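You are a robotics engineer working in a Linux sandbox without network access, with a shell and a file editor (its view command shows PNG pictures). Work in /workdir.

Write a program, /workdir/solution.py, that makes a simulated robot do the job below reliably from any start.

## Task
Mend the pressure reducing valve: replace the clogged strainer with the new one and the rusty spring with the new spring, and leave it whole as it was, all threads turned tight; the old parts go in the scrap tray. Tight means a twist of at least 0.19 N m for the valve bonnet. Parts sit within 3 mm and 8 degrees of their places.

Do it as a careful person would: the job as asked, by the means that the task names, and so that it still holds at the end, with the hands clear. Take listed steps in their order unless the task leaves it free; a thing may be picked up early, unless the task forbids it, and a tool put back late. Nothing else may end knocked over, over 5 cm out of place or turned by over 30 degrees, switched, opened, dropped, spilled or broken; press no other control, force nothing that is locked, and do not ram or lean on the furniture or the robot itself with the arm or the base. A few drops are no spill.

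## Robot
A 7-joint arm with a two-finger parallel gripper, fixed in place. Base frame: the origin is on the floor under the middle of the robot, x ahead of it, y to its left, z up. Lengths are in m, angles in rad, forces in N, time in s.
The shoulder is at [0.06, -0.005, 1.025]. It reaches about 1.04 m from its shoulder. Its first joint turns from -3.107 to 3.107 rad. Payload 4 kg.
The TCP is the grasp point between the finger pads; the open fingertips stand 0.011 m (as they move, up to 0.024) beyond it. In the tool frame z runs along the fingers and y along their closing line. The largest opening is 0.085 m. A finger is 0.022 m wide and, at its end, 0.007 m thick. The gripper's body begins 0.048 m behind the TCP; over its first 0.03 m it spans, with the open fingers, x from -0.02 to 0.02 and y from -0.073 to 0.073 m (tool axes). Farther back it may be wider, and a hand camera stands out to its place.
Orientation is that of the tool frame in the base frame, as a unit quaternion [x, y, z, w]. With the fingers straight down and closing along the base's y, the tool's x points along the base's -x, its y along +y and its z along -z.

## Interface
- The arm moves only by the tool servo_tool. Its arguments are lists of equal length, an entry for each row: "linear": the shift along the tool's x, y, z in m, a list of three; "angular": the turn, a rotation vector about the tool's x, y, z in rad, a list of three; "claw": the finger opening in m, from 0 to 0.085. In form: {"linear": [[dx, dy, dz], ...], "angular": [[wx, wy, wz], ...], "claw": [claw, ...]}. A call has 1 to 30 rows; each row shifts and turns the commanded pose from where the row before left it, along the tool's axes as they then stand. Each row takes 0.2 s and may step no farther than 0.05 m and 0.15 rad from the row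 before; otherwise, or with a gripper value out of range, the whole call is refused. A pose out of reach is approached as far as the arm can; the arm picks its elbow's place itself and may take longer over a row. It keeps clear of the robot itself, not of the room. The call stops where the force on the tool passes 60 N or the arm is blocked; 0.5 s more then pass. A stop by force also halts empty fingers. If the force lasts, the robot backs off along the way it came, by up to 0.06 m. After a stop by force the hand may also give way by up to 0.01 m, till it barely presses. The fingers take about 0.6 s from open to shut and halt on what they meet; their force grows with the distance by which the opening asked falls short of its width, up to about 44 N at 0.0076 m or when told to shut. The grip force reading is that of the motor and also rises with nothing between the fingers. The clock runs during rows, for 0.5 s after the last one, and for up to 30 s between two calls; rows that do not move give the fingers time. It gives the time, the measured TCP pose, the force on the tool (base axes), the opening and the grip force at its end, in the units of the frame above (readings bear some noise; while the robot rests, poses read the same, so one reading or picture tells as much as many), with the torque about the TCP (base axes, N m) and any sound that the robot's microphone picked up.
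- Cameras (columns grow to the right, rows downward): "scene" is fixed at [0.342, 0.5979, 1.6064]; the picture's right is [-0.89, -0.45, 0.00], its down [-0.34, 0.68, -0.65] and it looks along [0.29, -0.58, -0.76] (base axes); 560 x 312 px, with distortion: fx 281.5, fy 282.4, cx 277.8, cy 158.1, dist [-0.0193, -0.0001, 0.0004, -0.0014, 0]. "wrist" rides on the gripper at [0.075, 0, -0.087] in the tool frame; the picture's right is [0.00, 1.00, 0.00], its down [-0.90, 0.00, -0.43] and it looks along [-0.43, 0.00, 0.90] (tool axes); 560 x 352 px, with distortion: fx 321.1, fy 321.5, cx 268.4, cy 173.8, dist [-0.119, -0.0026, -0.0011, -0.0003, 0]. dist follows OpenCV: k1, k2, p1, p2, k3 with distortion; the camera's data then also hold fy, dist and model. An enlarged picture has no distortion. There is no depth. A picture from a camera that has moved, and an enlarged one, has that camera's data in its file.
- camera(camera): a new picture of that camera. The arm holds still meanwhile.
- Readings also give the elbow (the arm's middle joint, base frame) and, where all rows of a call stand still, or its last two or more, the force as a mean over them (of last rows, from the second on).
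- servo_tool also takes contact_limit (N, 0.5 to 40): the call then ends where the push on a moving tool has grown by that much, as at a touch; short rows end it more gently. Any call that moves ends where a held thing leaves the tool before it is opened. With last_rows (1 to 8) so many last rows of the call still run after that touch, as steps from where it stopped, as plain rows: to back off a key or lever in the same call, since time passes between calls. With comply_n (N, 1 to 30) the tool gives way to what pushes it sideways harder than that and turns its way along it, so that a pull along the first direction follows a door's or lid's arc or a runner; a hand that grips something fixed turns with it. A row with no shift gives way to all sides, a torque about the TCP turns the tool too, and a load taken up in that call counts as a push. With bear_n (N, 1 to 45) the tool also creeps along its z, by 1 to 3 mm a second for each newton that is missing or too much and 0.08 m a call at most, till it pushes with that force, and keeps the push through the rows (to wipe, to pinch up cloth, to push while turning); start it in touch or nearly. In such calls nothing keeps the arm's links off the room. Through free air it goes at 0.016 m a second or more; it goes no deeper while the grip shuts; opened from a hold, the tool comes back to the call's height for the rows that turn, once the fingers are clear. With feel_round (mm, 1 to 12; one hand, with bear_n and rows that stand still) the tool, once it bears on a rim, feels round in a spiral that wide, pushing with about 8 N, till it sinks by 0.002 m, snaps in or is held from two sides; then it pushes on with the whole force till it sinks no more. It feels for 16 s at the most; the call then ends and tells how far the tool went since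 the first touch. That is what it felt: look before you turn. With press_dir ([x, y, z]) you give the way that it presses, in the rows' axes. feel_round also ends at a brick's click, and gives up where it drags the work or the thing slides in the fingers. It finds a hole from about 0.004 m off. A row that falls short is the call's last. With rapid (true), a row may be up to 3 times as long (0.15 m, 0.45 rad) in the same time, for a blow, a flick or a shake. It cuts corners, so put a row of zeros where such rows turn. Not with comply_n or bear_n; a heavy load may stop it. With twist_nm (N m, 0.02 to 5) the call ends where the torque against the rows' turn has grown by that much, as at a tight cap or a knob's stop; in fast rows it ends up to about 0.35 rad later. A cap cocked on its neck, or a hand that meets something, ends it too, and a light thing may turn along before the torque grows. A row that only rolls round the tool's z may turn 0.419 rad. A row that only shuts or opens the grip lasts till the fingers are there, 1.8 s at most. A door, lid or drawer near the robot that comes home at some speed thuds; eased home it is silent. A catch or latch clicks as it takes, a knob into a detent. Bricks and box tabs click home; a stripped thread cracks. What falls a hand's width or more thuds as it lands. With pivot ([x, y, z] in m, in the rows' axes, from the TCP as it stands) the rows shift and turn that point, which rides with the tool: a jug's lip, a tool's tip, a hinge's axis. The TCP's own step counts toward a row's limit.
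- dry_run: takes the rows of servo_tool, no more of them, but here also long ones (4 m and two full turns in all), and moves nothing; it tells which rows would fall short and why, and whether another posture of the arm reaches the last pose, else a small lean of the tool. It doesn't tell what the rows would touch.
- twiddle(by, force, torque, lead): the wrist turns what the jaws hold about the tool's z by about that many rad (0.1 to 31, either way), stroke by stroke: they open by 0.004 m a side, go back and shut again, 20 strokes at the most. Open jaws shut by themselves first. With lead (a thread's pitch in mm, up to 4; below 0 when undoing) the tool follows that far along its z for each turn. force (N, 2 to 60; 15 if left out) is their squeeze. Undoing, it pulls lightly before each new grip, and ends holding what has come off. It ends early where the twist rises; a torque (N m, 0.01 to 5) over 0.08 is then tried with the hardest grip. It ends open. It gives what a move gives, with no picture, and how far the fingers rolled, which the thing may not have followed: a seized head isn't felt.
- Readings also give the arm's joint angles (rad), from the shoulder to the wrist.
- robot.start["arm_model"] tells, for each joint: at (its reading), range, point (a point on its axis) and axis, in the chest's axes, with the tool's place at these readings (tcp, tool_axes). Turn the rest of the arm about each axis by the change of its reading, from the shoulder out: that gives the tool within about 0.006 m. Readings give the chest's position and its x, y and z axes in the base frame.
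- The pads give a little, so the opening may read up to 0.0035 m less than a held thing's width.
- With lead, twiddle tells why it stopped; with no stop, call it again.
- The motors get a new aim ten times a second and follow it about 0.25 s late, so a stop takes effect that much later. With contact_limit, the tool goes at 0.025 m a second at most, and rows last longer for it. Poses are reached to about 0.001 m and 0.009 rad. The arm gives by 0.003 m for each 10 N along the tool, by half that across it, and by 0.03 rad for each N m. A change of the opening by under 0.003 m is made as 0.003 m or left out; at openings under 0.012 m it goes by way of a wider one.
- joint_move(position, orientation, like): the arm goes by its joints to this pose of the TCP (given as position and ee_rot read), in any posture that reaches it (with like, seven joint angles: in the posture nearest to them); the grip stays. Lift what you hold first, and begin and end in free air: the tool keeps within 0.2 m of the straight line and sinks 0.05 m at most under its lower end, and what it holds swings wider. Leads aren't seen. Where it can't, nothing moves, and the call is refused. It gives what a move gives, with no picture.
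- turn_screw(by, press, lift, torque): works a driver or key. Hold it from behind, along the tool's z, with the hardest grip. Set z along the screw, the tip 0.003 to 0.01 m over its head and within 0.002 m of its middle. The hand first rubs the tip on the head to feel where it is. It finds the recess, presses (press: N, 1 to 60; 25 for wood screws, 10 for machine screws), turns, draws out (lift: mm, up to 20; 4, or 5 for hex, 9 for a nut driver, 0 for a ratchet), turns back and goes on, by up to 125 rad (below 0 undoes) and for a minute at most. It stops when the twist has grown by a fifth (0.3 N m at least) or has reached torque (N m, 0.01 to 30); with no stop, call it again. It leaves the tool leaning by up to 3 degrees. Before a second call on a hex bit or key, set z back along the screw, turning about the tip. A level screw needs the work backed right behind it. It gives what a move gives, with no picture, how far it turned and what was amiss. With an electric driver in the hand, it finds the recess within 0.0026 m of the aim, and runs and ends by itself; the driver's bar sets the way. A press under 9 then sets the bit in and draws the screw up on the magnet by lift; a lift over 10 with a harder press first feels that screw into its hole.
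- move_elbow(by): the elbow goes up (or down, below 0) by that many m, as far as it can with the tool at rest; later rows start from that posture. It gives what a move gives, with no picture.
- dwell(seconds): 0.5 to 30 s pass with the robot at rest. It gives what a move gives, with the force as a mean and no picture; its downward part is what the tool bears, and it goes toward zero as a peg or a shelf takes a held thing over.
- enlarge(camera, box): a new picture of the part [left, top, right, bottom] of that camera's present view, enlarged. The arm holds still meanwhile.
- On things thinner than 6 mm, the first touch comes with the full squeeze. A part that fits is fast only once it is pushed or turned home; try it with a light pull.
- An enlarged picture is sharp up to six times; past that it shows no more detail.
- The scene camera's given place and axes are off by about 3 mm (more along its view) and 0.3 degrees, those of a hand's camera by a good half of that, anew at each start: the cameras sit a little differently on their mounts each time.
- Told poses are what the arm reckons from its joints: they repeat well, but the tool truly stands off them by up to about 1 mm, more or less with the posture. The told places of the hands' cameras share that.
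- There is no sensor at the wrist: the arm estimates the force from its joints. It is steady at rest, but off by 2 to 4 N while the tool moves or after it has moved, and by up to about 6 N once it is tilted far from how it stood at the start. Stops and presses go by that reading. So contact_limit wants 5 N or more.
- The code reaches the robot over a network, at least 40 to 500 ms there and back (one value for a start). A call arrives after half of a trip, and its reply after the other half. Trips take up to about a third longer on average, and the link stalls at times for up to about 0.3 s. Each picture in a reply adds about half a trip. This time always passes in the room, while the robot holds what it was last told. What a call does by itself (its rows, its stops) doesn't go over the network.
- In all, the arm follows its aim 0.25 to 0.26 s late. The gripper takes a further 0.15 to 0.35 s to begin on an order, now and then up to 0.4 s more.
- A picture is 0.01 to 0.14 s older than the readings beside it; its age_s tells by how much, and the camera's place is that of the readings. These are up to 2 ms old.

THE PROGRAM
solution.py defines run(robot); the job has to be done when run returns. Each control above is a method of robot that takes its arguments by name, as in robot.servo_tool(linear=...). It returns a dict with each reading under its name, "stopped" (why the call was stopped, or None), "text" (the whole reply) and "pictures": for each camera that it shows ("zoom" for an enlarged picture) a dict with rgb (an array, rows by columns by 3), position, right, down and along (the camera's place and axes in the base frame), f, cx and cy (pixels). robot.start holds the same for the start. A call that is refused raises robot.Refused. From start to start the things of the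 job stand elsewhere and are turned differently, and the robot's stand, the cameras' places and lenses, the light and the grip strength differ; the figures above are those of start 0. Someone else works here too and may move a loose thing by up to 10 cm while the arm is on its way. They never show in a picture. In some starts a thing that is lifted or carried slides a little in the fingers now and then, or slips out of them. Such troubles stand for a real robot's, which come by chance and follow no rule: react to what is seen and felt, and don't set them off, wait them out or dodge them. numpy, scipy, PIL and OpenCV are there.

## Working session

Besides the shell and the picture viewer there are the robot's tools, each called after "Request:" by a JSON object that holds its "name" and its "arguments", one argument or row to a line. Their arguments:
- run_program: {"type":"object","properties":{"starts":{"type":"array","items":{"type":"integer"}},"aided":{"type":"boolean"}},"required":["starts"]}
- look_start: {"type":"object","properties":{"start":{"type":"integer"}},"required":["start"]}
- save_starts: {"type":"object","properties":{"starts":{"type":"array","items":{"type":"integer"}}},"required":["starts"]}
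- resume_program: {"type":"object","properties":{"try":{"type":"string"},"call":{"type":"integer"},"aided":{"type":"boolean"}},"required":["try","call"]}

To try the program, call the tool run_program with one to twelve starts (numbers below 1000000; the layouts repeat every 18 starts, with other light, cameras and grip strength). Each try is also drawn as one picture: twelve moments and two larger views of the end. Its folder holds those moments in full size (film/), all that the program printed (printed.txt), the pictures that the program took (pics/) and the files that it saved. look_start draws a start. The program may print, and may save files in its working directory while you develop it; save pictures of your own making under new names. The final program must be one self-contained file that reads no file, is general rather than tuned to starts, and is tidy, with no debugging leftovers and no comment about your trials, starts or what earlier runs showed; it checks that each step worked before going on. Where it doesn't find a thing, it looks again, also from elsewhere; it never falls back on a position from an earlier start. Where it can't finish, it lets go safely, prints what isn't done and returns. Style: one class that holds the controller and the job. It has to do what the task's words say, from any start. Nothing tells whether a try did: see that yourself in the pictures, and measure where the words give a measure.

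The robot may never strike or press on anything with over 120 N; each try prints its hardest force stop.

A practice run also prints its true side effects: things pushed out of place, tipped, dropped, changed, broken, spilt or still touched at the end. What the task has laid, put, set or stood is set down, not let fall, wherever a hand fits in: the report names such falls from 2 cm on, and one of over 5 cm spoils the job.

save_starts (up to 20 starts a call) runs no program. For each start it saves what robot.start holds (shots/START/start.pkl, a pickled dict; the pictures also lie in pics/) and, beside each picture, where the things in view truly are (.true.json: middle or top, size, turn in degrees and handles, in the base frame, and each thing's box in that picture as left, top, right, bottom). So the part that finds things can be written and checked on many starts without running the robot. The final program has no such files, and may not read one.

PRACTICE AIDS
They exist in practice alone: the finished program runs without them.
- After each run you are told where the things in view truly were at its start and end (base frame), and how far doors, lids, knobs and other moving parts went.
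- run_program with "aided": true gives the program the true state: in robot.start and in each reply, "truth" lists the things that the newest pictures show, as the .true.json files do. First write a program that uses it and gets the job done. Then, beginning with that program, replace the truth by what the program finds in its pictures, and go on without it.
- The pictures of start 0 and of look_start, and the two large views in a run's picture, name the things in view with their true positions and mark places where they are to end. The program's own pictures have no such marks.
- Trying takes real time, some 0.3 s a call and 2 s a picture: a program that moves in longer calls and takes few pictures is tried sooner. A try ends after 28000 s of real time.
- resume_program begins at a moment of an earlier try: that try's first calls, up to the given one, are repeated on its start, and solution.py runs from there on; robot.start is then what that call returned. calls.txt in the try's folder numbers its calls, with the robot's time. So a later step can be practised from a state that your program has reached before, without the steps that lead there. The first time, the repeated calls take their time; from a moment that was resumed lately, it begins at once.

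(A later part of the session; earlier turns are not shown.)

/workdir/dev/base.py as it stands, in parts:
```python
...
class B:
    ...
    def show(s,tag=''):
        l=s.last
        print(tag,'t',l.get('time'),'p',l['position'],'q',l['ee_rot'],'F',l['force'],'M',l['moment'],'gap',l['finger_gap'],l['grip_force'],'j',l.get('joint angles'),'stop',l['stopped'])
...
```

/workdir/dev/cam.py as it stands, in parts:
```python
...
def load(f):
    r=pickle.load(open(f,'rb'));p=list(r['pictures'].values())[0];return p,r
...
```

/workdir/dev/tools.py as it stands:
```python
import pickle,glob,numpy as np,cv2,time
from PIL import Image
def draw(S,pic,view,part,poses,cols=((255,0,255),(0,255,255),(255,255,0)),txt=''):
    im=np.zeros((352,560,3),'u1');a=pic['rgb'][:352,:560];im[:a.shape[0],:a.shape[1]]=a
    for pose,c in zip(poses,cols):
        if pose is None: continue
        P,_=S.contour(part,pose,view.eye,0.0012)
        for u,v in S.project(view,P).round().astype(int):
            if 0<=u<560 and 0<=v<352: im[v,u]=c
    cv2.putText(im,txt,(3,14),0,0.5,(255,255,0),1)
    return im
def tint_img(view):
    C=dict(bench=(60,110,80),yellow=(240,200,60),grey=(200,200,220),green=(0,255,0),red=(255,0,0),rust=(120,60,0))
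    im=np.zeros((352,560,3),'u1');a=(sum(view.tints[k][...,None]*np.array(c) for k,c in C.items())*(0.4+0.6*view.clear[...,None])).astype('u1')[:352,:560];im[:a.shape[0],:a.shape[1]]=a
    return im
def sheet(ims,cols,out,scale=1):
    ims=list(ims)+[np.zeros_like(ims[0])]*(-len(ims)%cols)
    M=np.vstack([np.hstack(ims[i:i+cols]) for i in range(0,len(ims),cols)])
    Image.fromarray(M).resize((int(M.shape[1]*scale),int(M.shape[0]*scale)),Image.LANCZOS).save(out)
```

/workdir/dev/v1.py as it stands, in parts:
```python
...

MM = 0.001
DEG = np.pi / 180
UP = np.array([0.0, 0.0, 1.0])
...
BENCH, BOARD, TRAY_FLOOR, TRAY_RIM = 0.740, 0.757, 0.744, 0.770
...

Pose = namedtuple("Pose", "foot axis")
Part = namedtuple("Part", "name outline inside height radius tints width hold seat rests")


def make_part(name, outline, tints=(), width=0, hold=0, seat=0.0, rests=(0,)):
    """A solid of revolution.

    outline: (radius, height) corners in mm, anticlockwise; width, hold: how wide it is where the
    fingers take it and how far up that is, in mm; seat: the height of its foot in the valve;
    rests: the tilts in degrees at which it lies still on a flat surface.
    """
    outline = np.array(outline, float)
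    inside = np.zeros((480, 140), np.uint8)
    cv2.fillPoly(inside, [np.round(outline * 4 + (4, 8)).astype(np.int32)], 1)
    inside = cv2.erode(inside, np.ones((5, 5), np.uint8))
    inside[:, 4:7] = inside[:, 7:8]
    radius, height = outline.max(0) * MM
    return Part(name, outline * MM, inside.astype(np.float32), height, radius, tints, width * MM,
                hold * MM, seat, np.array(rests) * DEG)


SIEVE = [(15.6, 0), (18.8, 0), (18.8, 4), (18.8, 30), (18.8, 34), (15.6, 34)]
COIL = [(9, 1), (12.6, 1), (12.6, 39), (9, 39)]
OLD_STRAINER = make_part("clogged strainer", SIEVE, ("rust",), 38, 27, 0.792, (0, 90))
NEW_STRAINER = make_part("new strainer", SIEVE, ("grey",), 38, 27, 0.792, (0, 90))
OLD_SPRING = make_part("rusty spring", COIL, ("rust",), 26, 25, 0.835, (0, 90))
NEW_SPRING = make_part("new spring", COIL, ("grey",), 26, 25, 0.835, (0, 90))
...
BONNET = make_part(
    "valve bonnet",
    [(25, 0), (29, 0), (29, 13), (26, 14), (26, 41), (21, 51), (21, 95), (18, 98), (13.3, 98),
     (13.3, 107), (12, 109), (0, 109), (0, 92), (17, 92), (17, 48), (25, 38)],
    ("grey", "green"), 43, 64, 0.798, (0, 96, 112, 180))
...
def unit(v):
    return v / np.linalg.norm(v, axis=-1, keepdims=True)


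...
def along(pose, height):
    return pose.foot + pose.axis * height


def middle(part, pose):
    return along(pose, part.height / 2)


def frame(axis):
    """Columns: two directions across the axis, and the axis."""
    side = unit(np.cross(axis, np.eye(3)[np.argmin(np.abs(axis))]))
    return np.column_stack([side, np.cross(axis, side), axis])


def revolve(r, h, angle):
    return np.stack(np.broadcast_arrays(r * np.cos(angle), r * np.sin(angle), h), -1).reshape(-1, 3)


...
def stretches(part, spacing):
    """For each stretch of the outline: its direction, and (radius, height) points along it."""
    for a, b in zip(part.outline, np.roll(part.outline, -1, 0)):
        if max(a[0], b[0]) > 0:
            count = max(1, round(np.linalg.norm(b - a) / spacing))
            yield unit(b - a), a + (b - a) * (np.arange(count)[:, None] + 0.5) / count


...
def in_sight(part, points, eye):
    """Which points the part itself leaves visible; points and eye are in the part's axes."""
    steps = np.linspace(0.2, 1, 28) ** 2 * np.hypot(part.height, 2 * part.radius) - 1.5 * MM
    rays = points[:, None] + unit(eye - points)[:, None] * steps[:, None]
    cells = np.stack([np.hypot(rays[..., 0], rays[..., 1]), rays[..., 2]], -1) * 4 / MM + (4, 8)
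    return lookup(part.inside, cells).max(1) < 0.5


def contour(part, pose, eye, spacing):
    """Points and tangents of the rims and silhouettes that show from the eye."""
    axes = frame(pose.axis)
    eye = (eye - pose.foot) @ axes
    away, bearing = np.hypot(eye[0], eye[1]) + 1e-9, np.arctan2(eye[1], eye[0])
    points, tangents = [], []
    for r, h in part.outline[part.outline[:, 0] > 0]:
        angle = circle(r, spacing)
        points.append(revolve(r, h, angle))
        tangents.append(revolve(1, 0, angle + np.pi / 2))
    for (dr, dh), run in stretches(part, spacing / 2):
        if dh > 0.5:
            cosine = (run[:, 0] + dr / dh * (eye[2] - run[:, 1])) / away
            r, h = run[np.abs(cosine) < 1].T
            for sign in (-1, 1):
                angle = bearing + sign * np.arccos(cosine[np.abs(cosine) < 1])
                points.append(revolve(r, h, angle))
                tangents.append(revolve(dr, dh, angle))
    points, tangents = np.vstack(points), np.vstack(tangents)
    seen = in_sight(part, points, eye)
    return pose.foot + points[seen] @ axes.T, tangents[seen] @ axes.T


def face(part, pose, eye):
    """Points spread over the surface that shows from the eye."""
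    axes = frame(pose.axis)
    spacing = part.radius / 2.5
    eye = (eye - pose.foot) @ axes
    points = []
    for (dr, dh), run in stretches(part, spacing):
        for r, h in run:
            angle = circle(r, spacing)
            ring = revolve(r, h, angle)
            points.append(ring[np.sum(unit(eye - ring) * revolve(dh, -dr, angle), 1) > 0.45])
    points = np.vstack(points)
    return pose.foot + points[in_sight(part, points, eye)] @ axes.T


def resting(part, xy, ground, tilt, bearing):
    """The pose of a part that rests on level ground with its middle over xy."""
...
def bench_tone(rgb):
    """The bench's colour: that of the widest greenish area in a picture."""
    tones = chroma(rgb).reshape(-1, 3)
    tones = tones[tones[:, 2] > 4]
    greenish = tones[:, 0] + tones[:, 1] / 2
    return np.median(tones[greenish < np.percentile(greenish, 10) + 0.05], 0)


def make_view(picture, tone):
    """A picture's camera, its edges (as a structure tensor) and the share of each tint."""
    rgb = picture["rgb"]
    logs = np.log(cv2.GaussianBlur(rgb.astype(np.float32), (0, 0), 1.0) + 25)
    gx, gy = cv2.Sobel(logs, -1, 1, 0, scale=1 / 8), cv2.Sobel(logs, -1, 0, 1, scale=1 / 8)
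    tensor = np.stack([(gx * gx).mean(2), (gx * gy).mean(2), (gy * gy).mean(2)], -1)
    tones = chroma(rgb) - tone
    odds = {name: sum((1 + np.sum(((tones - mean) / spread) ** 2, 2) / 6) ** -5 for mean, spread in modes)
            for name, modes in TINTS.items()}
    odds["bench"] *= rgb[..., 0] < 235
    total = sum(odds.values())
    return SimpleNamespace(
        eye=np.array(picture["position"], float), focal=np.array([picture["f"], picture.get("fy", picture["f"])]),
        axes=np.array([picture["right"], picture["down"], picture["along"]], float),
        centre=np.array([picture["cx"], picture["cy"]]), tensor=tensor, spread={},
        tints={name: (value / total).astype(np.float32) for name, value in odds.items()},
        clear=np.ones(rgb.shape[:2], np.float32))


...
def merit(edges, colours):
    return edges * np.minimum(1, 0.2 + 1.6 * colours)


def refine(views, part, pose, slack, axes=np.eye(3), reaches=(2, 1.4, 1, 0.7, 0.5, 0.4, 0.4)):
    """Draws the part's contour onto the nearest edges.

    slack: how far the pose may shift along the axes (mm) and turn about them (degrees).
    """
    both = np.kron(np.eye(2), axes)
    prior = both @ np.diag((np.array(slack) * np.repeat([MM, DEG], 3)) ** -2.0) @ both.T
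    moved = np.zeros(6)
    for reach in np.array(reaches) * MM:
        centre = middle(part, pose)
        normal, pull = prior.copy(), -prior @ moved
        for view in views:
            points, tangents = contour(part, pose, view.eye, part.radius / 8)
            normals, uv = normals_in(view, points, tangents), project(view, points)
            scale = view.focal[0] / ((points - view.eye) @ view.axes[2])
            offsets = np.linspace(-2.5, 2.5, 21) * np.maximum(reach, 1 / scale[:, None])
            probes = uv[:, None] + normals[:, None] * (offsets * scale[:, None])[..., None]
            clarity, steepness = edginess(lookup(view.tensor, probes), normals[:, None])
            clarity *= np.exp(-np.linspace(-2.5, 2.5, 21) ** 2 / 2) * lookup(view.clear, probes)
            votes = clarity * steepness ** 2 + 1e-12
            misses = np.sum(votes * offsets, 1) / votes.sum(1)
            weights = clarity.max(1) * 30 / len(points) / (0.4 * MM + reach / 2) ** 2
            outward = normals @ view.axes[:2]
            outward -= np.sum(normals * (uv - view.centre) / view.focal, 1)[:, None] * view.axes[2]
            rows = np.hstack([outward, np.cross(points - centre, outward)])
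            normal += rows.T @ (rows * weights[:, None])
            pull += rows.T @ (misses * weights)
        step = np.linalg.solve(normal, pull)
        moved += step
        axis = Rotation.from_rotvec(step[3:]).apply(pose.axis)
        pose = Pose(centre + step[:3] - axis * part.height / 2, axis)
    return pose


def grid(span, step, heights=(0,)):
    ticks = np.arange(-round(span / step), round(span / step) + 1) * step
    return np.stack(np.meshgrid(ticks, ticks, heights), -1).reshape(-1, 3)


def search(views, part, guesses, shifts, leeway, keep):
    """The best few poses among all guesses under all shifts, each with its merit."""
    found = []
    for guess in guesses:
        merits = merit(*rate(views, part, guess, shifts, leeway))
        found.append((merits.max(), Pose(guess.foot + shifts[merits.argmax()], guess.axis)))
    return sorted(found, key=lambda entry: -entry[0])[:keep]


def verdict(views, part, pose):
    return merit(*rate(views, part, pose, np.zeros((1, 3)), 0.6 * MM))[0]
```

View /workdir/dev/a.png

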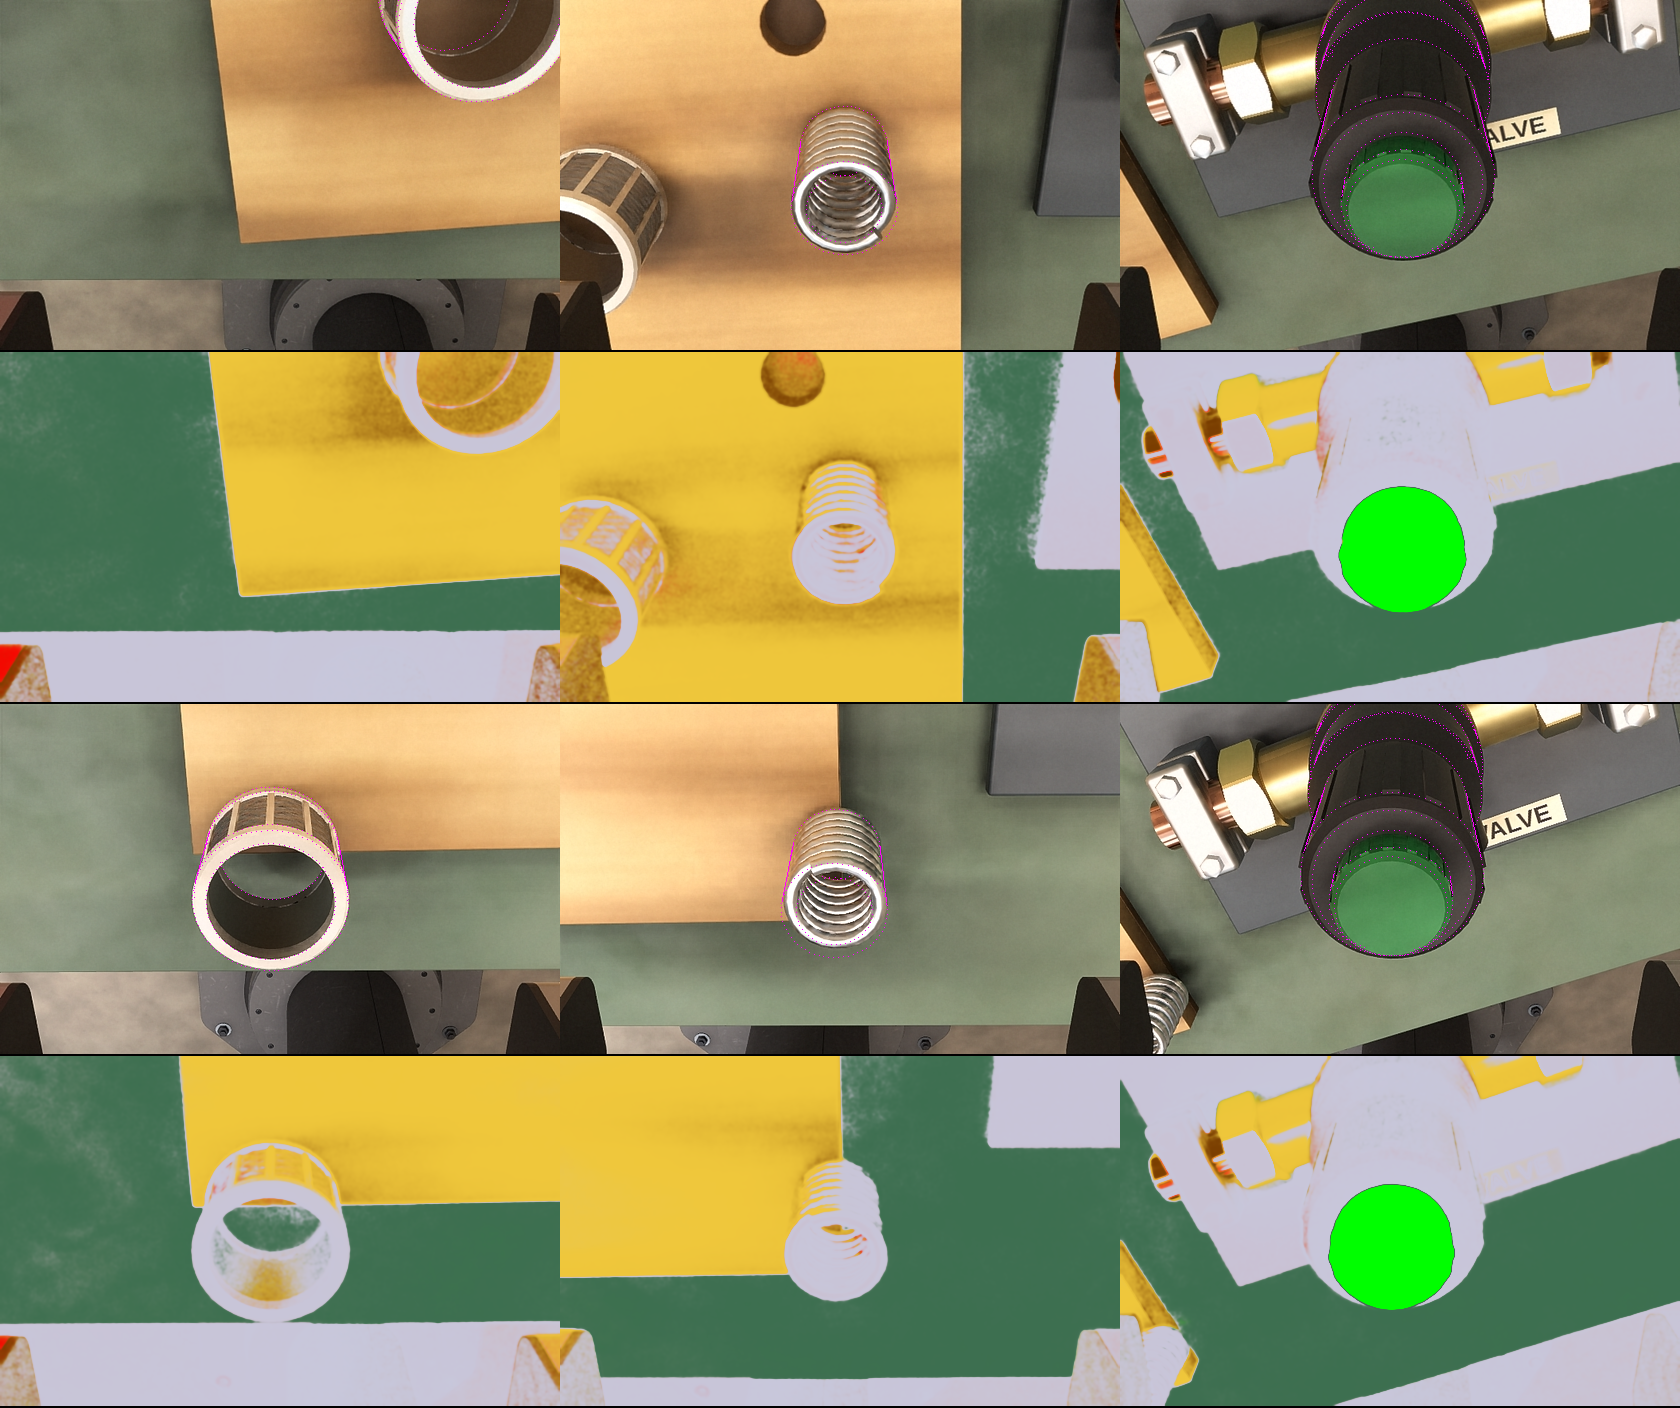

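```bash
cd /workdir/dev; python3 - <<'E'
s=open('v1.py').read()
s=s.replace('''Pose = namedtuple("Pose", "foot axis")
Part = namedtuple("Part", "name outline inside height radius tints width hold seat rests")
''','''# The springs' wire: radius of the coil and of the wire, pitch and turns.
COIL_RADIUS, WIRE, PITCH, TURNS = 10.8 * MM, 1.85 * MM, 5.55 * MM, 6.5

Pose = namedtuple("Pose", "foot axis spin", defaults=(0.0,))
Part = namedtuple("Part", "name outline inside height radius tints width hold seat rests coiled")
''')
s=s.replace('rests=(0,)):','rests=(0,), coiled=False):').replace("hold * MM, seat, np.array(rests) * DEG)","hold * MM, seat, np.array(rests) * DEG, coiled)")
s=s.replace('COIL = [(9, 1), (12.6, 1), (12.6, 39), (9, 39)]','COIL = [(9, 0), (12.6, 0), (12.6, 40), (9, 40)]').replace("0.835, (0, 90))","0.835, (0, 90), True)")
s=s.replace('''def contour(part, pose, eye, spacing):
    """Points and tangents of the rims and silhouettes that show from the eye."""
    axes = frame(pose.axis)
    eye = (eye - pose.foot) @ axes
    away''','''def wire_contour(eye, spin, spacing):
    """Points and tangents along both sides of a spring's wire, as far as they show."""
    turn = np.arange(0, TURNS, spacing / (2 * np.pi * COIL_RADIUS))
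    angle = 2 * np.pi * turn + spin
    line = revolve(COIL_RADIUS, WIRE + PITCH * turn, angle)
    tangents = unit(revolve(COIL_RADIUS, PITCH / (2 * np.pi), angle + np.pi / 2))
    side = unit(np.cross(tangents, eye - line)) * WIRE
    points, tangents = np.vstack([line + side, line - side]), np.vstack([tangents, tangents])
    rays = points[:, None] + unit(eye - points)[:, None] * np.arange(1, 30, 1.5)[:, None] * MM
    phase = (np.arctan2(rays[..., 1], rays[..., 0]) - spin) / (2 * np.pi)
    level = (rays[..., 2] - WIRE) / PITCH
    nearest = phase + np.round(level - phase)
    gap = np.hypot(np.hypot(rays[..., 0], rays[..., 1]) - COIL_RADIUS, (level - nearest) * PITCH)
    seen = ~np.any((gap < 0.85 * WIRE) & (nearest > 0) & (nearest < TURNS), 1)
    return points[seen], tangents[seen]


def solid_contour(part, eye, spacing):
    """Points and tangents along the rims and silhouettes of a solid, as far as they show."""
    away''')
s=s.replace('''    return pose.foot + points[seen] @ axes.T, tangents[seen] @ axes.T
''','''    return points[seen], tangents[seen]


def contour(part, pose, eye, spacing):
    axes = frame(pose.axis)
    eye = (eye - pose.foot) @ axes
    points, tangents = wire_contour(eye, pose.spin, spacing) if part.coiled else solid_contour(part, eye, spacing)
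    return pose.foot + points @ axes.T, tangents @ axes.T
''')
s=s.replace('''    side = unit(np.cross(axis, np.eye(3)[np.argmin(np.abs(axis))]))
''','''    side = unit(np.cross(axis, (0.4, 0.6, 0.7)))
''')
s=s.replace('''    prior = both @ np.diag((np.array(slack) * np.repeat([MM, DEG], 3)) ** -2.0) @ both.T
    moved = np.zeros(6)
''','''    prior = np.eye(7)
    prior[:6, :6] = both @ np.diag((np.array(slack) * np.repeat([MM, DEG], 3)) ** -2.0) @ both.T
    moved = np.zeros(7)
''')
s=s.replace('''            rows = np.hstack([outward, np.cross(points - centre, outward)])
''','''            rows = np.hstack([outward, np.cross(points - centre, outward)])
            rows = np.column_stack([rows, rows[:, 3:] @ pose.axis * part.coiled])
''')
s=s.replace('''from_rotvec(step[3:]).apply(pose.axis)
        pose = Pose(centre + step[:3] - axis * part.height / 2, axis)''','''from_rotvec(step[3:6]).apply(pose.axis)
        pose = Pose(centre + step[:3] - axis * part.height / 2, axis, pose.spin + step[6])''')
s=s.replace("Pose(guess.foot + shifts[merits.argmax()], guess.axis)))","guess._replace(foot=guess.foot + shifts[merits.argmax()])))")
s+='''

def best_fit(views, part, starts, slack, axes=np.eye(3)):
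    """Refines each of some rough poses; the best outcome, with its merit."""
    spins = np.arange(4) * np.pi / 2 if part.coiled else [0.0]
    poses = [refine(views, part, start._replace(spin=spin), slack, axes) for start in starts for spin in spins]
    return max(((verdict(views, part, pose), pose) for pose in poses), key=lambda entry: entry[0])
'''
open('v1.py','w').write(s)
E
cat > t2.py <<'E'
from tools import *
import v1 as S
from v1 import *
import sys
ims=[];E={}
def calib(D,tone):
    A=[];b=[]
    for d in D:
        if not d['tag'].startswith('bonnet'): continue
        t={t['name']:t for t in d['truth']}['valve bonnet'];foot=np.array([*t['centre'][:2],0.798])
        v=make_view(d['pic'],tone);p=refine([v],BONNET,Pose(foot,UP),(9,9,.1,.1,.1,.1),reaches=(3,2,1.4,1,.7,.5,.4,.4))
        ray=along(p,0.095)-v.eye;M=np.array([[1,0,-ray[0]/ray[2]],[0,1,-ray[1]/ray[2]]])
        A.append(np.hstack([np.eye(2),-M@v.axes.T]));b.append(p.foot[:2])
    A=np.vstack(A);b=np.hstack(b);x=np.linalg.lstsq(np.vstack([A,np.eye(5)[2:]*0.1]),np.r_[b,0,0,0],rcond=None)[0]
    return x[2:],x[:2]-foot[:2],(A@x-b)
if __name__=='__main__':
  for f in sorted(glob.glob('../runs/01[89]_start*/data.pkl')):
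    D=pickle.load(open(f,'rb'))['pics'];tone=bench_tone(D[0]['pic']['rgb'])
    off,e,res=calib(D,tone)
    out=f[17:19]+' off %s valve %s res %.2f'%((off*1e3).round(1),(e*1e3).round(1),res.std()*1e3);t0=time.time()
    for d in D:
        if d['tag'].split()[0] not in('hover','over'): continue
        part=NEW_STRAINER if 'strainer' in d['tag'] else NEW_SPRING
        T={t['name']:t for t in d['truth']}
        if part.name not in T: continue
        t=T[part.name];c=np.array(t['centre'])
        v=make_view(d['pic'],tone);v.eye=v.eye+off@v.axes
        if t['tilt']<5:
            G=search([v],part,[resting(part,c+[.004,-.003,0],t['foot_top_z'][0],0,0)],grid(.03,.002),.0012,1)
            m,p=best_fit([v],part,[g[1] for g in G],(9,9,.1,.1,.1,.1))
        else:
            G=search([v],part,[resting(part,c+[.004,-.003,0],BENCH,np.pi/2,a) for a in np.arange(12)*np.pi/12],grid(.03,.003),.0015,2)
            m,p=best_fit([v],part,[g[1] for g in G],(9,9,1,2,2,30))
        e=(middle(part,p)-c)[:2]*1e3;E.setdefault((part.name,d['tag'][0]),[]).append(e)
        out+=' |%s%s %s %.2f'%(d['tag'][0],part.name.split()[1][:3],e.round(1),m)
        if part.coiled and f[17:19] in('0/','9/','3/','17') : ims+=[cv2.resize(draw(S,d['pic'],v,part,[p])[65:285,170:390],(420,420),interpolation=cv2.INTER_CUBIC)]
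    print(out)
  for k in E: print(k,np.mean(E[k],0).round(2),np.std(E[k],0).round(2))
  sheet(ims,4,'a.png')
E
time python3 t2.py
```

```text
0/ off [-0.6 -0.1  0.2] valve [-0.4  0.1] res 0.07 |ostr [-1.5  0.2] 0.94 |hstr [-0.7  0.4] 0.39 |ospr [-1.9 -0.5] 0.89 |hspr [-2.8 -0. ] 0.69
1/ off [ 1.4  2.1 -0.6] valve [ 0.7 -0. ] res 0.04 |ostr [0.  0.1] 0.94 |hstr [ 0.2 -0.1] 0.89 |ospr [-0.3 -0.4] 0.70 |hspr [ 0.7 -2.4] 0.70
2/ off [-0.7 -0.2  1.4] valve [0.2 0.2] res 0.22 |ostr [-0.5 -0.7] 0.92 |hstr [-0.5 -0.3] 0.85 |ospr [-2.  -1.1] 0.91 |hspr [-3.  -0.9] 0.76
3/ off [ 0.3  1.4 -2.3] valve [-1.1  0.3] res 0.12 |ostr [-1.4  0. ] 0.93 |hstr [-0.9  0.1] 0.84 |ospr [-1.5 -0.4] 0.65 |hspr [0.8 0.2] 0.69
4/ off [ 0.2 -0.1  0.6] valve [ 0.5 -1.2] res 0.18 |ostr [ 0.4 -0.3] 0.73 |hstr [ 0.6 -0.3] 0.79 |ospr [-1.  -0.5] 0.92 |hspr [-2.4 -0.7] 0.67
5/ off [ 2.6  0.7 -1.7] valve [ 0.2 -0.7] res 0.06 |ostr [ 0.6 -0.6] 0.93 |hstr [ 1.2 -1.1] 0.86 |ospr [-0.1 -0.8] 0.92 |hspr [-0.7 -1.3] 0.74
6/ off [ 1.5  1.5 -1.5] valve [-0.1  0.6] res 0.05 |ostr [-0.  -0.2] 0.91 |hstr [1.  0.4] 0.84 |ospr [-0.9  0. ] 0.90 |hspr [-0.4  0.3] 0.70
7/ off [-0.  -0.6 -0.1] valve [0.  0.5] res 0.05 |ostr [-0.7  0.4] 0.94 |hstr [-0.1 -0.1] 0.88 |ospr [-2.   0.2] 0.92 |hspr [-2.3  0.5] 0.74
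8/ off [0.6 1.2 0.9] valve [ 0.8 -0.8] res 0.05 |ostr [-0.  -0.5] 0.92 |hstr [ 0.2 -0.5] 0.87 |ospr [-1.  -0.5] 0.89 |hspr [-3. -1.] 0.69
10 off [-0.2  1.4  0.2] valve [-0.8  0.2] res 0.07 |ostr [-0.8  0.3] 0.93 |hstr [-0.4 -0.2] 0.85 |ospr [-1.9  0.4] 0.90 |hspr [-3.  -0.7] 0.70
12 off [-0.3 -1.  -1.7] valve [-0.2 -1. ] res 0.08 |ostr [-0.  -1.6] 0.94 |hstr [ 0.6 -1.7] 0.87 |ospr [-1.9 -1.5] 0.91 |hspr [-2.4 -1.4] 0.74
13 off [ 0.3 -0.  -1.2] valve [-0.7 -0.7] res 0.06 |ostr [-1.3 -0.8] 0.94 |hstr [-0.6 -0.8] 0.88 |ospr [-1.9 -0.4] 0.89 |hspr [-2.6 -0.3] 0.71
15 off [-0.5  1.2 -0.1] valve [ 0.6 -0.1] res 0.09 |ostr [-0.2 -0.3] 0.93 |hstr [ 0.  -0.3] 0.85 |ospr [-0.8  9.3] 0.64 |hspr [1.  0.1] 0.69
17 off [ 1.  -0.1 -1.7] valve [-0.3  0.6] res 0.11 |ostr [-0.3  1.1] 0.94 |hstr [0.3 0.6] 0.90 |ospr [-2.2  1.4] 0.92 |hspr [-3.   1.4] 0.66
9/ off [ 1.8  2.3 -2.1] valve [1.2 0.7] res 0.07 |ostr [0.9 1.1] 0.92 |hstr [1.  0.8] 0.90 |ospr [0.7 0.8] 0.88 |hspr [-0.3  0.5] 0.73
('new strainer', 'o') [-0.32 -0.12] [0.68 0.68]
('new strainer', 'h') [ 0.13 -0.21] [0.65 0.63]
('new spring', 'o') [-1.24  0.41] [0.82 2.49]
('new spring', 'h') [-1.56 -0.39] [1.51 0.91]
real	0m23.954s
user	0m22.388s
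sys	0m1.707s
```

View /workdir/dev/a.png

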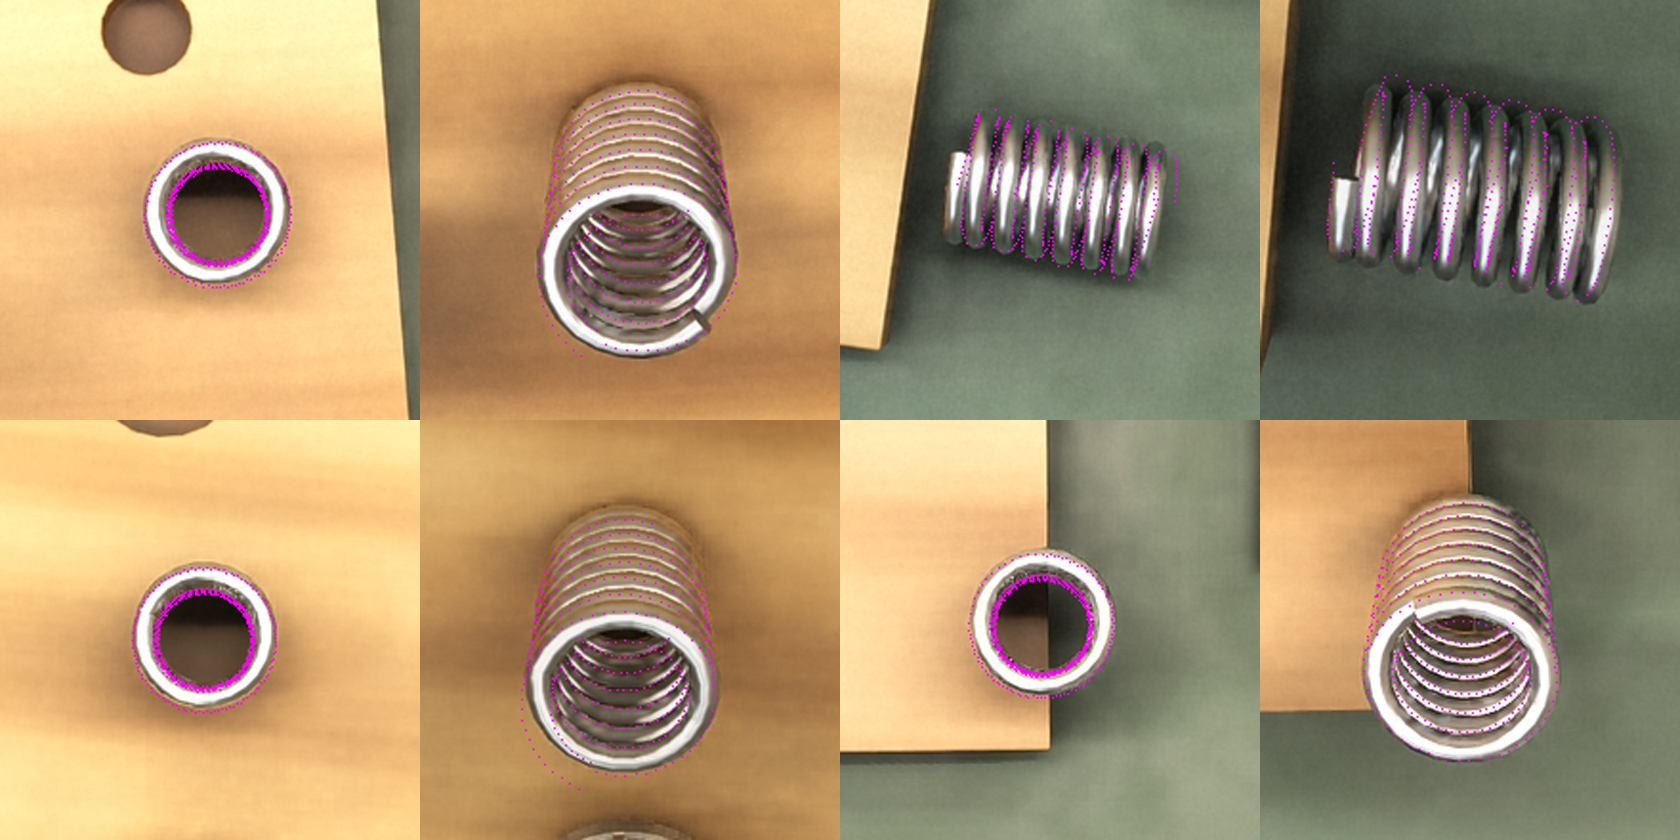

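```bash
cd /workdir/dev; python3 - <<'E'
import re
s=open('v1.py').read()
s=s.replace('''# The springs' wire: radius of the coil and of the wire, pitch and turns.
COIL_RADIUS, WIRE, PITCH, TURNS = 10.8 * MM, 1.85 * MM, 5.55 * MM, 6.5

Pose = namedtuple("Pose", "foot axis spin", defaults=(0.0,))''','Pose = namedtuple("Pose", "foot axis")').replace(' rests coiled")',' rests")').replace(', coiled=False','').replace('DEG, coiled)','DEG)').replace("(0, 90), True)","(0, 90))")
s=s.replace('COIL = [(9, 0), (12.6, 0), (12.6, 40), (9, 40)]','COIL = [(9, 2.5), (12.4, 2.5), (12.4, 37.5), (9, 37.5)]')
a=s.index('def wire_contour');b=s.index('    away, bearing')
s=s[:a]+'''def contour(part, pose, eye, spacing):
    """Points and tangents of the rims and silhouettes that show from the eye."""
    axes = frame(pose.axis)
    eye = (eye - pose.foot) @ axes
'''+s[b:]
a=s.index('    return points[seen], tangents[seen]');b=s.index('def face(')
s=s[:a]+'    return pose.foot + points[seen] @ axes.T, tangents[seen] @ axes.T\n\n\n'+s[b:]
s=s.replace('''    prior = np.eye(7)
    prior[:6, :6] = both''','''    prior = both''').replace('np.zeros(7)','np.zeros(6)').replace('''            rows = np.column_stack([rows, rows[:, 3:] @ pose.axis * part.coiled])
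''','').replace('step[3:6]','step[3:]').replace(', pose.spin + step[6])',')')
s=s.replace('''    spins = np.arange(4) * np.pi / 2 if part.coiled else [0.0]
    poses = [refine(views, part, start._replace(spin=spin), slack, axes) for start in starts for spin in spins]
''','''    poses = [refine(views, part, start, slack, axes) for start in starts]
''')
s=s.replace('''    radius, height = outline.max(0) * MM
''','''    radius, height = outline[:, 0].max() * MM, (outline[:, 1].max() + outline[:, 1].min()) * MM
''')
s=s.replace('''    gx, gy = cv2.Sobel(logs, -1, 1, 0, scale=1 / 8), cv2.Sobel(logs, -1, 0, 1, scale=1 / 8)
    tensor = np.stack([(gx * gx).mean(2), (gx * gy).mean(2), (gy * gy).mean(2)], -1)
''','''    light = logs.mean(2, keepdims=True)
    layers = light + CW * cv2.GaussianBlur(logs - light, (0, 0), CB)
    gx, gy = cv2.Sobel(layers, -1, 1, 0, scale=1 / 8), cv2.Sobel(layers, -1, 0, 1, scale=1 / 8)
    tensor = np.stack([(gx * gx).mean(2), (gx * gy).mean(2), (gy * gy).mean(2)], -1)
''').replace("MM = 0.001","CW,CB=5,1.0\nMM = 0.001")
open('v1.py','w').write(s)
E
cat > t3.py <<'E'
from tools import *
import v1 as S
from v1 import *
from t2 import calib
import sys
S.CW=float(sys.argv[1]);ims=[];E={}
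for f in sorted(glob.glob('../runs/01[89]_start*/data.pkl')):
    D=pickle.load(open(f,'rb'))['pics'];tone=bench_tone(D[0]['pic']['rgb'])
    off,ev,res=calib(D,tone);ref=None
    for part in (NEW_STRAINER,NEW_SPRING):
        ds=[d for d in D if d['tag'] in('over '+part.name,'hover '+part.name)]
        ts=[{t['name']:t for t in d['truth']}.get(part.name) for d in ds]
        if ts[0]['centre']!=ts[1]['centre']: continue
        t=ts[0];c=np.array(t['centre']);V=[make_view(d['pic'],tone) for d in ds]
        for v in V: v.eye=v.eye+off@v.axes
        for key,vs in (('o',V[:1]),('h',V[1:]),('both',V)):
            if t['tilt']<5:
                G=search(vs,part,[resting(part,c+[.004,-.003,0],t['foot_top_z'][0],0,0)],grid(.03,.002),.0012,1)
                m,p=best_fit(vs,part,[g[1] for g in G],(9,9,.1,.1,.1,.1))
            else:
                G=search(vs,part,[resting(part,c+[.004,-.003,0],BENCH,np.pi/2,a) for a in np.arange(12)*np.pi/12],grid(.03,.003),.0015,2)
                m,p=best_fit(vs,part,[g[1] for g in G],(9,9,1,2,2,30))
            e=(middle(part,p)-c)[:2]*1e3
            if t['tilt']>5:
                print(f[17:19],part.name,key,e.round(1),round(m,2),p.axis.round(2),t['yaw'])
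                if key=='both': ims+=[cv2.resize(draw(S,d['pic'],v,part,[p])[65:285,170:390],(400,400),interpolation=cv2.INTER_CUBIC) for d,v in zip(ds,V)]
                continue
            if part is NEW_STRAINER and key=='o': ref=e
            E.setdefault((part.name,key),[]).append([*(e-(ref if ref is not None else 0)),m])
for k in E: print(k,np.mean(E[k],0).round(2),np.std(E[k],0).round(2),'min',np.min(E[k],0)[2].round(2))
sheet(ims,4,'a.png')
E
python3 t3.py 1 | tail -6; python3 t3.py 5
```

```text
('new spring', 'o') [-0.9  -0.11  0.91] [0.57 0.29 0.01] min 0.89
('new spring', 'h') [-0.62 -0.21  0.68] [0.63 0.52 0.05] min 0.6
('new spring', 'both') [-0.86 -0.16  0.79] [0.52 0.4  0.03] min 0.73
('new strainer', 'o') [0.   0.   0.93] [0.   0.   0.01] min 0.91
('new strainer', 'h') [ 0.44 -0.11  0.87] [0.27 0.35 0.02] min 0.84
('new strainer', 'both') [ 0.13 -0.06  0.9 ] [0.07 0.19 0.02] min 0.87
1/ new spring o [-1.6 10.1] 0.46 [ 0.08  1.   -0.01] -3.0
1/ new spring h [ 0.1 15.9] 0.42 [ 1.   -0.08 -0.  ] -3.0
1/ new spring both [ 4.1 15.7] 0.4 [ 1.   -0.08 -0.  ] -3.0
3/ new spring o [1.9 0.7] 0.46 [ 0.99 -0.13 -0.  ] -10.0
3/ new spring h [1.5 9.5] 0.43 [0.14 0.99 0.01] -10.0
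3/ new spring both [0.9 9.7] 0.37 [0.17 0.99 0.01] -10.0
4/ new strainer o [ 0.4 -0.3] 0.73 [0.99 0.1  0.  ] -84.0
4/ new strainer h [ 0.6 -0.3] 0.8 [ 1.    0.1  -0.01] -84.0
4/ new strainer both [ 0.4 -0.3] 0.76 [ 1.    0.1  -0.01] -84.0
15 new spring o [-1.6  6. ] 0.48 [-0.  1.  0.] 4.0
15 new spring h [1.6 6. ] 0.45 [-0.04  1.    0.01] 4.0
15 new spring both [ 2.7 11.9] 0.39 [ 1.   -0.05  0.01] 4.0
('new spring', 'o') [-0.72 -0.1   0.92] [0.54 0.29 0.01] min 0.9
('new spring', 'h') [-0.37 -0.15  0.75] [0.52 0.49 0.04] min 0.7
('new spring', 'both') [-0.65 -0.12  0.83] [0.5  0.38 0.02] min 0.8
('new strainer', 'o') [0.   0.   0.95] [0.   0.   0.01] min 0.94
('new strainer', 'h') [ 0.47 -0.12  0.89] [0.28 0.35 0.01] min 0.88
('new strainer', 'both') [ 0.18 -0.06  0.92] [0.11 0.19 0.01] min 0.91
```

View /workdir/dev/a.png

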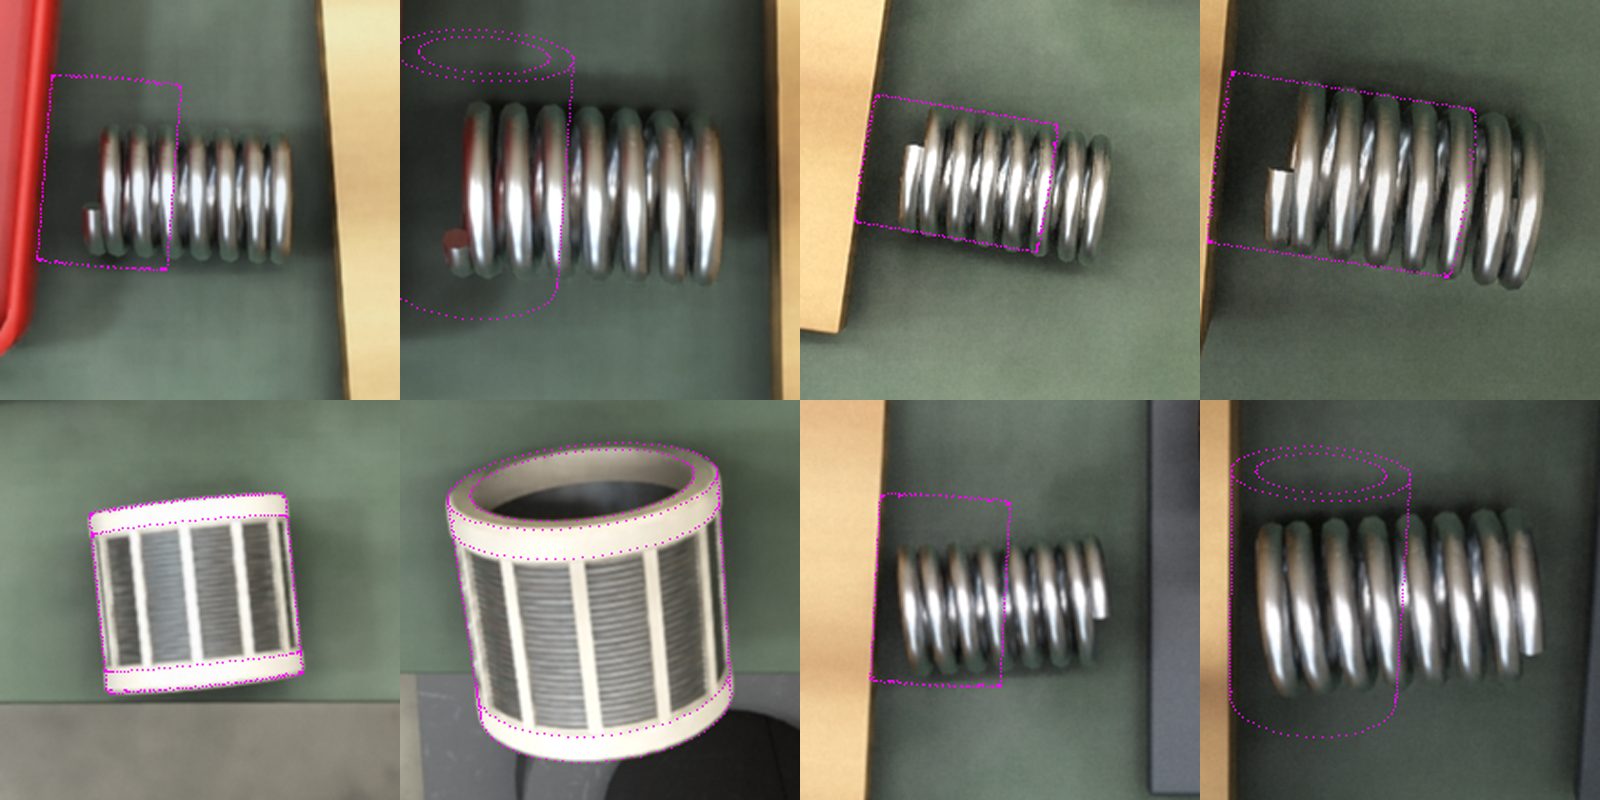

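```bash
cd /workdir/dev; python3 - <<'E'
s=open('v1.py').read()
s=s.replace('hold seat rests")','hold seat rests pitch")').replace('rests=(0,)):','rests=(0,), pitch=0):').replace('np.array(rests) * DEG)','np.array(rests) * DEG, pitch * MM)').replace("0.835, (0, 90))","0.835, (0, 90), 5.5)")
s=s.replace('''    for (dr, dh), run in stretches(part, spacing / 2):
''','''    if part.pitch and away > 1.4 * abs(eye[2] - part.height / 2):
        turns = np.arange(0.4, part.height / part.pitch - 0.4, spacing / (3 * np.pi * part.radius))
        points.append(revolve(part.radius, turns * part.pitch, 2 * np.pi * turns))
        tangents.append(revolve(1, part.pitch / (2 * np.pi * part.radius), 2 * np.pi * (turns + 0.25)))
    for (dr, dh), run in stretches(part, spacing / 2):
''')
open('v1.py','w').write(s)
E
python3 t3.py 5
```

```text
1/ new spring o [-1.6 -9.6] 0.48 [-0.06  1.   -0.  ] -3.0
1/ new spring h [ 1.3 -0.2] 0.52 [-0.  1. -0.] -3.0
1/ new spring both [ 1.2 12.1] 0.45 [-0.07  1.    0.03] -3.0
3/ new spring o [-1.9  9.4] 0.47 [ 0.03  1.   -0.  ] -10.0
3/ new spring h [0.  0.5] 0.51 [0.24 0.97 0.  ] -10.0
3/ new spring both [1.  9.8] 0.44 [0.18 0.98 0.01] -10.0
4/ new strainer o [ 0.4 -0.3] 0.73 [0.99 0.1  0.  ] -84.0
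4/ new strainer h [ 0.6 -0.3] 0.8 [ 1.    0.1  -0.01] -84.0
4/ new strainer both [ 0.4 -0.3] 0.76 [ 1.    0.1  -0.01] -84.0
15 new spring o [-1.8  6.2] 0.48 [ 0.  1. -0.] 4.0
15 new spring h [1.4 6.1] 0.51 [-0.02  1.    0.  ] 4.0
15 new spring both [-0.5  6.2] 0.47 [ 0.02  1.   -0.  ] 4.0
('new spring', 'o') [-0.72 -0.1   0.92] [0.54 0.29 0.01] min 0.9
('new spring', 'h') [-0.37 -0.15  0.75] [0.52 0.49 0.04] min 0.7
('new spring', 'both') [-0.65 -0.12  0.83] [0.5  0.38 0.02] min 0.8
('new strainer', 'o') [0.   0.   0.95] [0.   0.   0.01] min 0.94
('new strainer', 'h') [ 0.47 -0.12  0.89] [0.28 0.35 0.01] min 0.88
('new strainer', 'both') [ 0.18 -0.06  0.92] [0.11 0.19 0.01] min 0.91
```

View /workdir/dev/a.png

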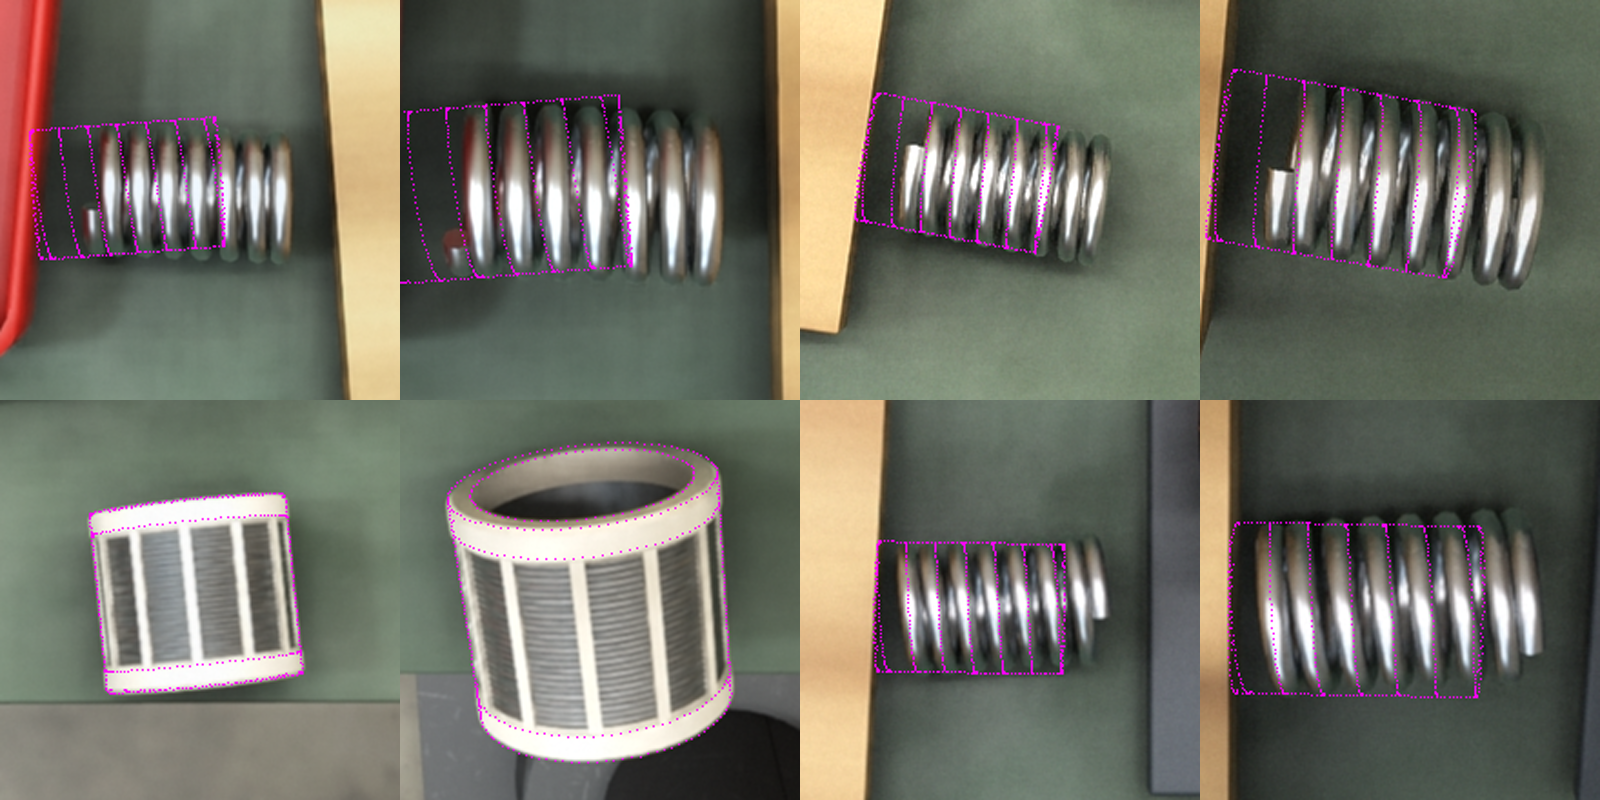

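```bash
cd /workdir/dev; python3 - <<'E'
s=open('v1.py').read()
s=s.replace('''    seen = in_sight(part, points, eye)
    return pose.foot + points[seen] @ axes.T, tangents[seen] @ axes.T
''','''    seen = in_sight(part, points, eye) & (np.abs(np.sum(tangents * unit(eye - points), 1)) < 0.85)
    return pose.foot + points[seen] @ axes.T, tangents[seen] @ axes.T
''')
s=s.replace("edges * np.minimum(1, 0.2 + 1.6 * colours)","edges * (0.1 + 0.9 * colours ** 0.7)")
open('v1.py','w').write(s)
E
python3 t3.py 5
```

```text
1/ new spring o [-0.8 -9.3] 0.53 [-0.05  1.   -0.  ] -3.0
1/ new spring h [1.8 9.7] 0.49 [ 0.01  1.   -0.01] -3.0
1/ new spring both [1.5 9.8] 0.51 [ 0.    1.   -0.03] -3.0
3/ new spring o [-3.   2.3] 0.54 [ 0.13  0.99 -0.  ] -10.0
3/ new spring h [-0.2 -0.2] 0.55 [ 0.11  0.99 -0.  ] -10.0
3/ new spring both [-2.5  0.2] 0.46 [0.08 1.   0.01] -10.0
4/ new strainer o [ 0.5 -0.3] 0.87 [0.99 0.1  0.  ] -84.0
4/ new strainer h [ 0.7 -0.4] 0.84 [ 0.99  0.1  -0.01] -84.0
4/ new strainer both [ 0.5 -0.3] 0.85 [ 1.   0.1 -0. ] -84.0
15 new spring o [-1.6  6.1] 0.57 [-0.01  1.   -0.  ] 4.0
15 new spring h [1.4 6.2] 0.61 [0.01 1.   0.  ] 4.0
15 new spring both [-0.6  6.3] 0.56 [0.04 1.   0.  ] 4.0
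('new spring', 'o') [-0.7  -0.09  0.9 ] [0.52 0.29 0.01] min 0.88
('new spring', 'h') [0.01 0.03 0.78] [0.58 0.54 0.02] min 0.74
('new spring', 'both') [-0.42 -0.06  0.83] [0.46 0.35 0.02] min 0.8
('new strainer', 'o') [0.   0.   0.93] [0.   0.   0.01] min 0.91
('new strainer', 'h') [ 0.48 -0.11  0.74] [0.29 0.35 0.05] min 0.68
('new strainer', 'both') [ 0.21 -0.06  0.83] [0.13 0.18 0.02] min 0.8
```

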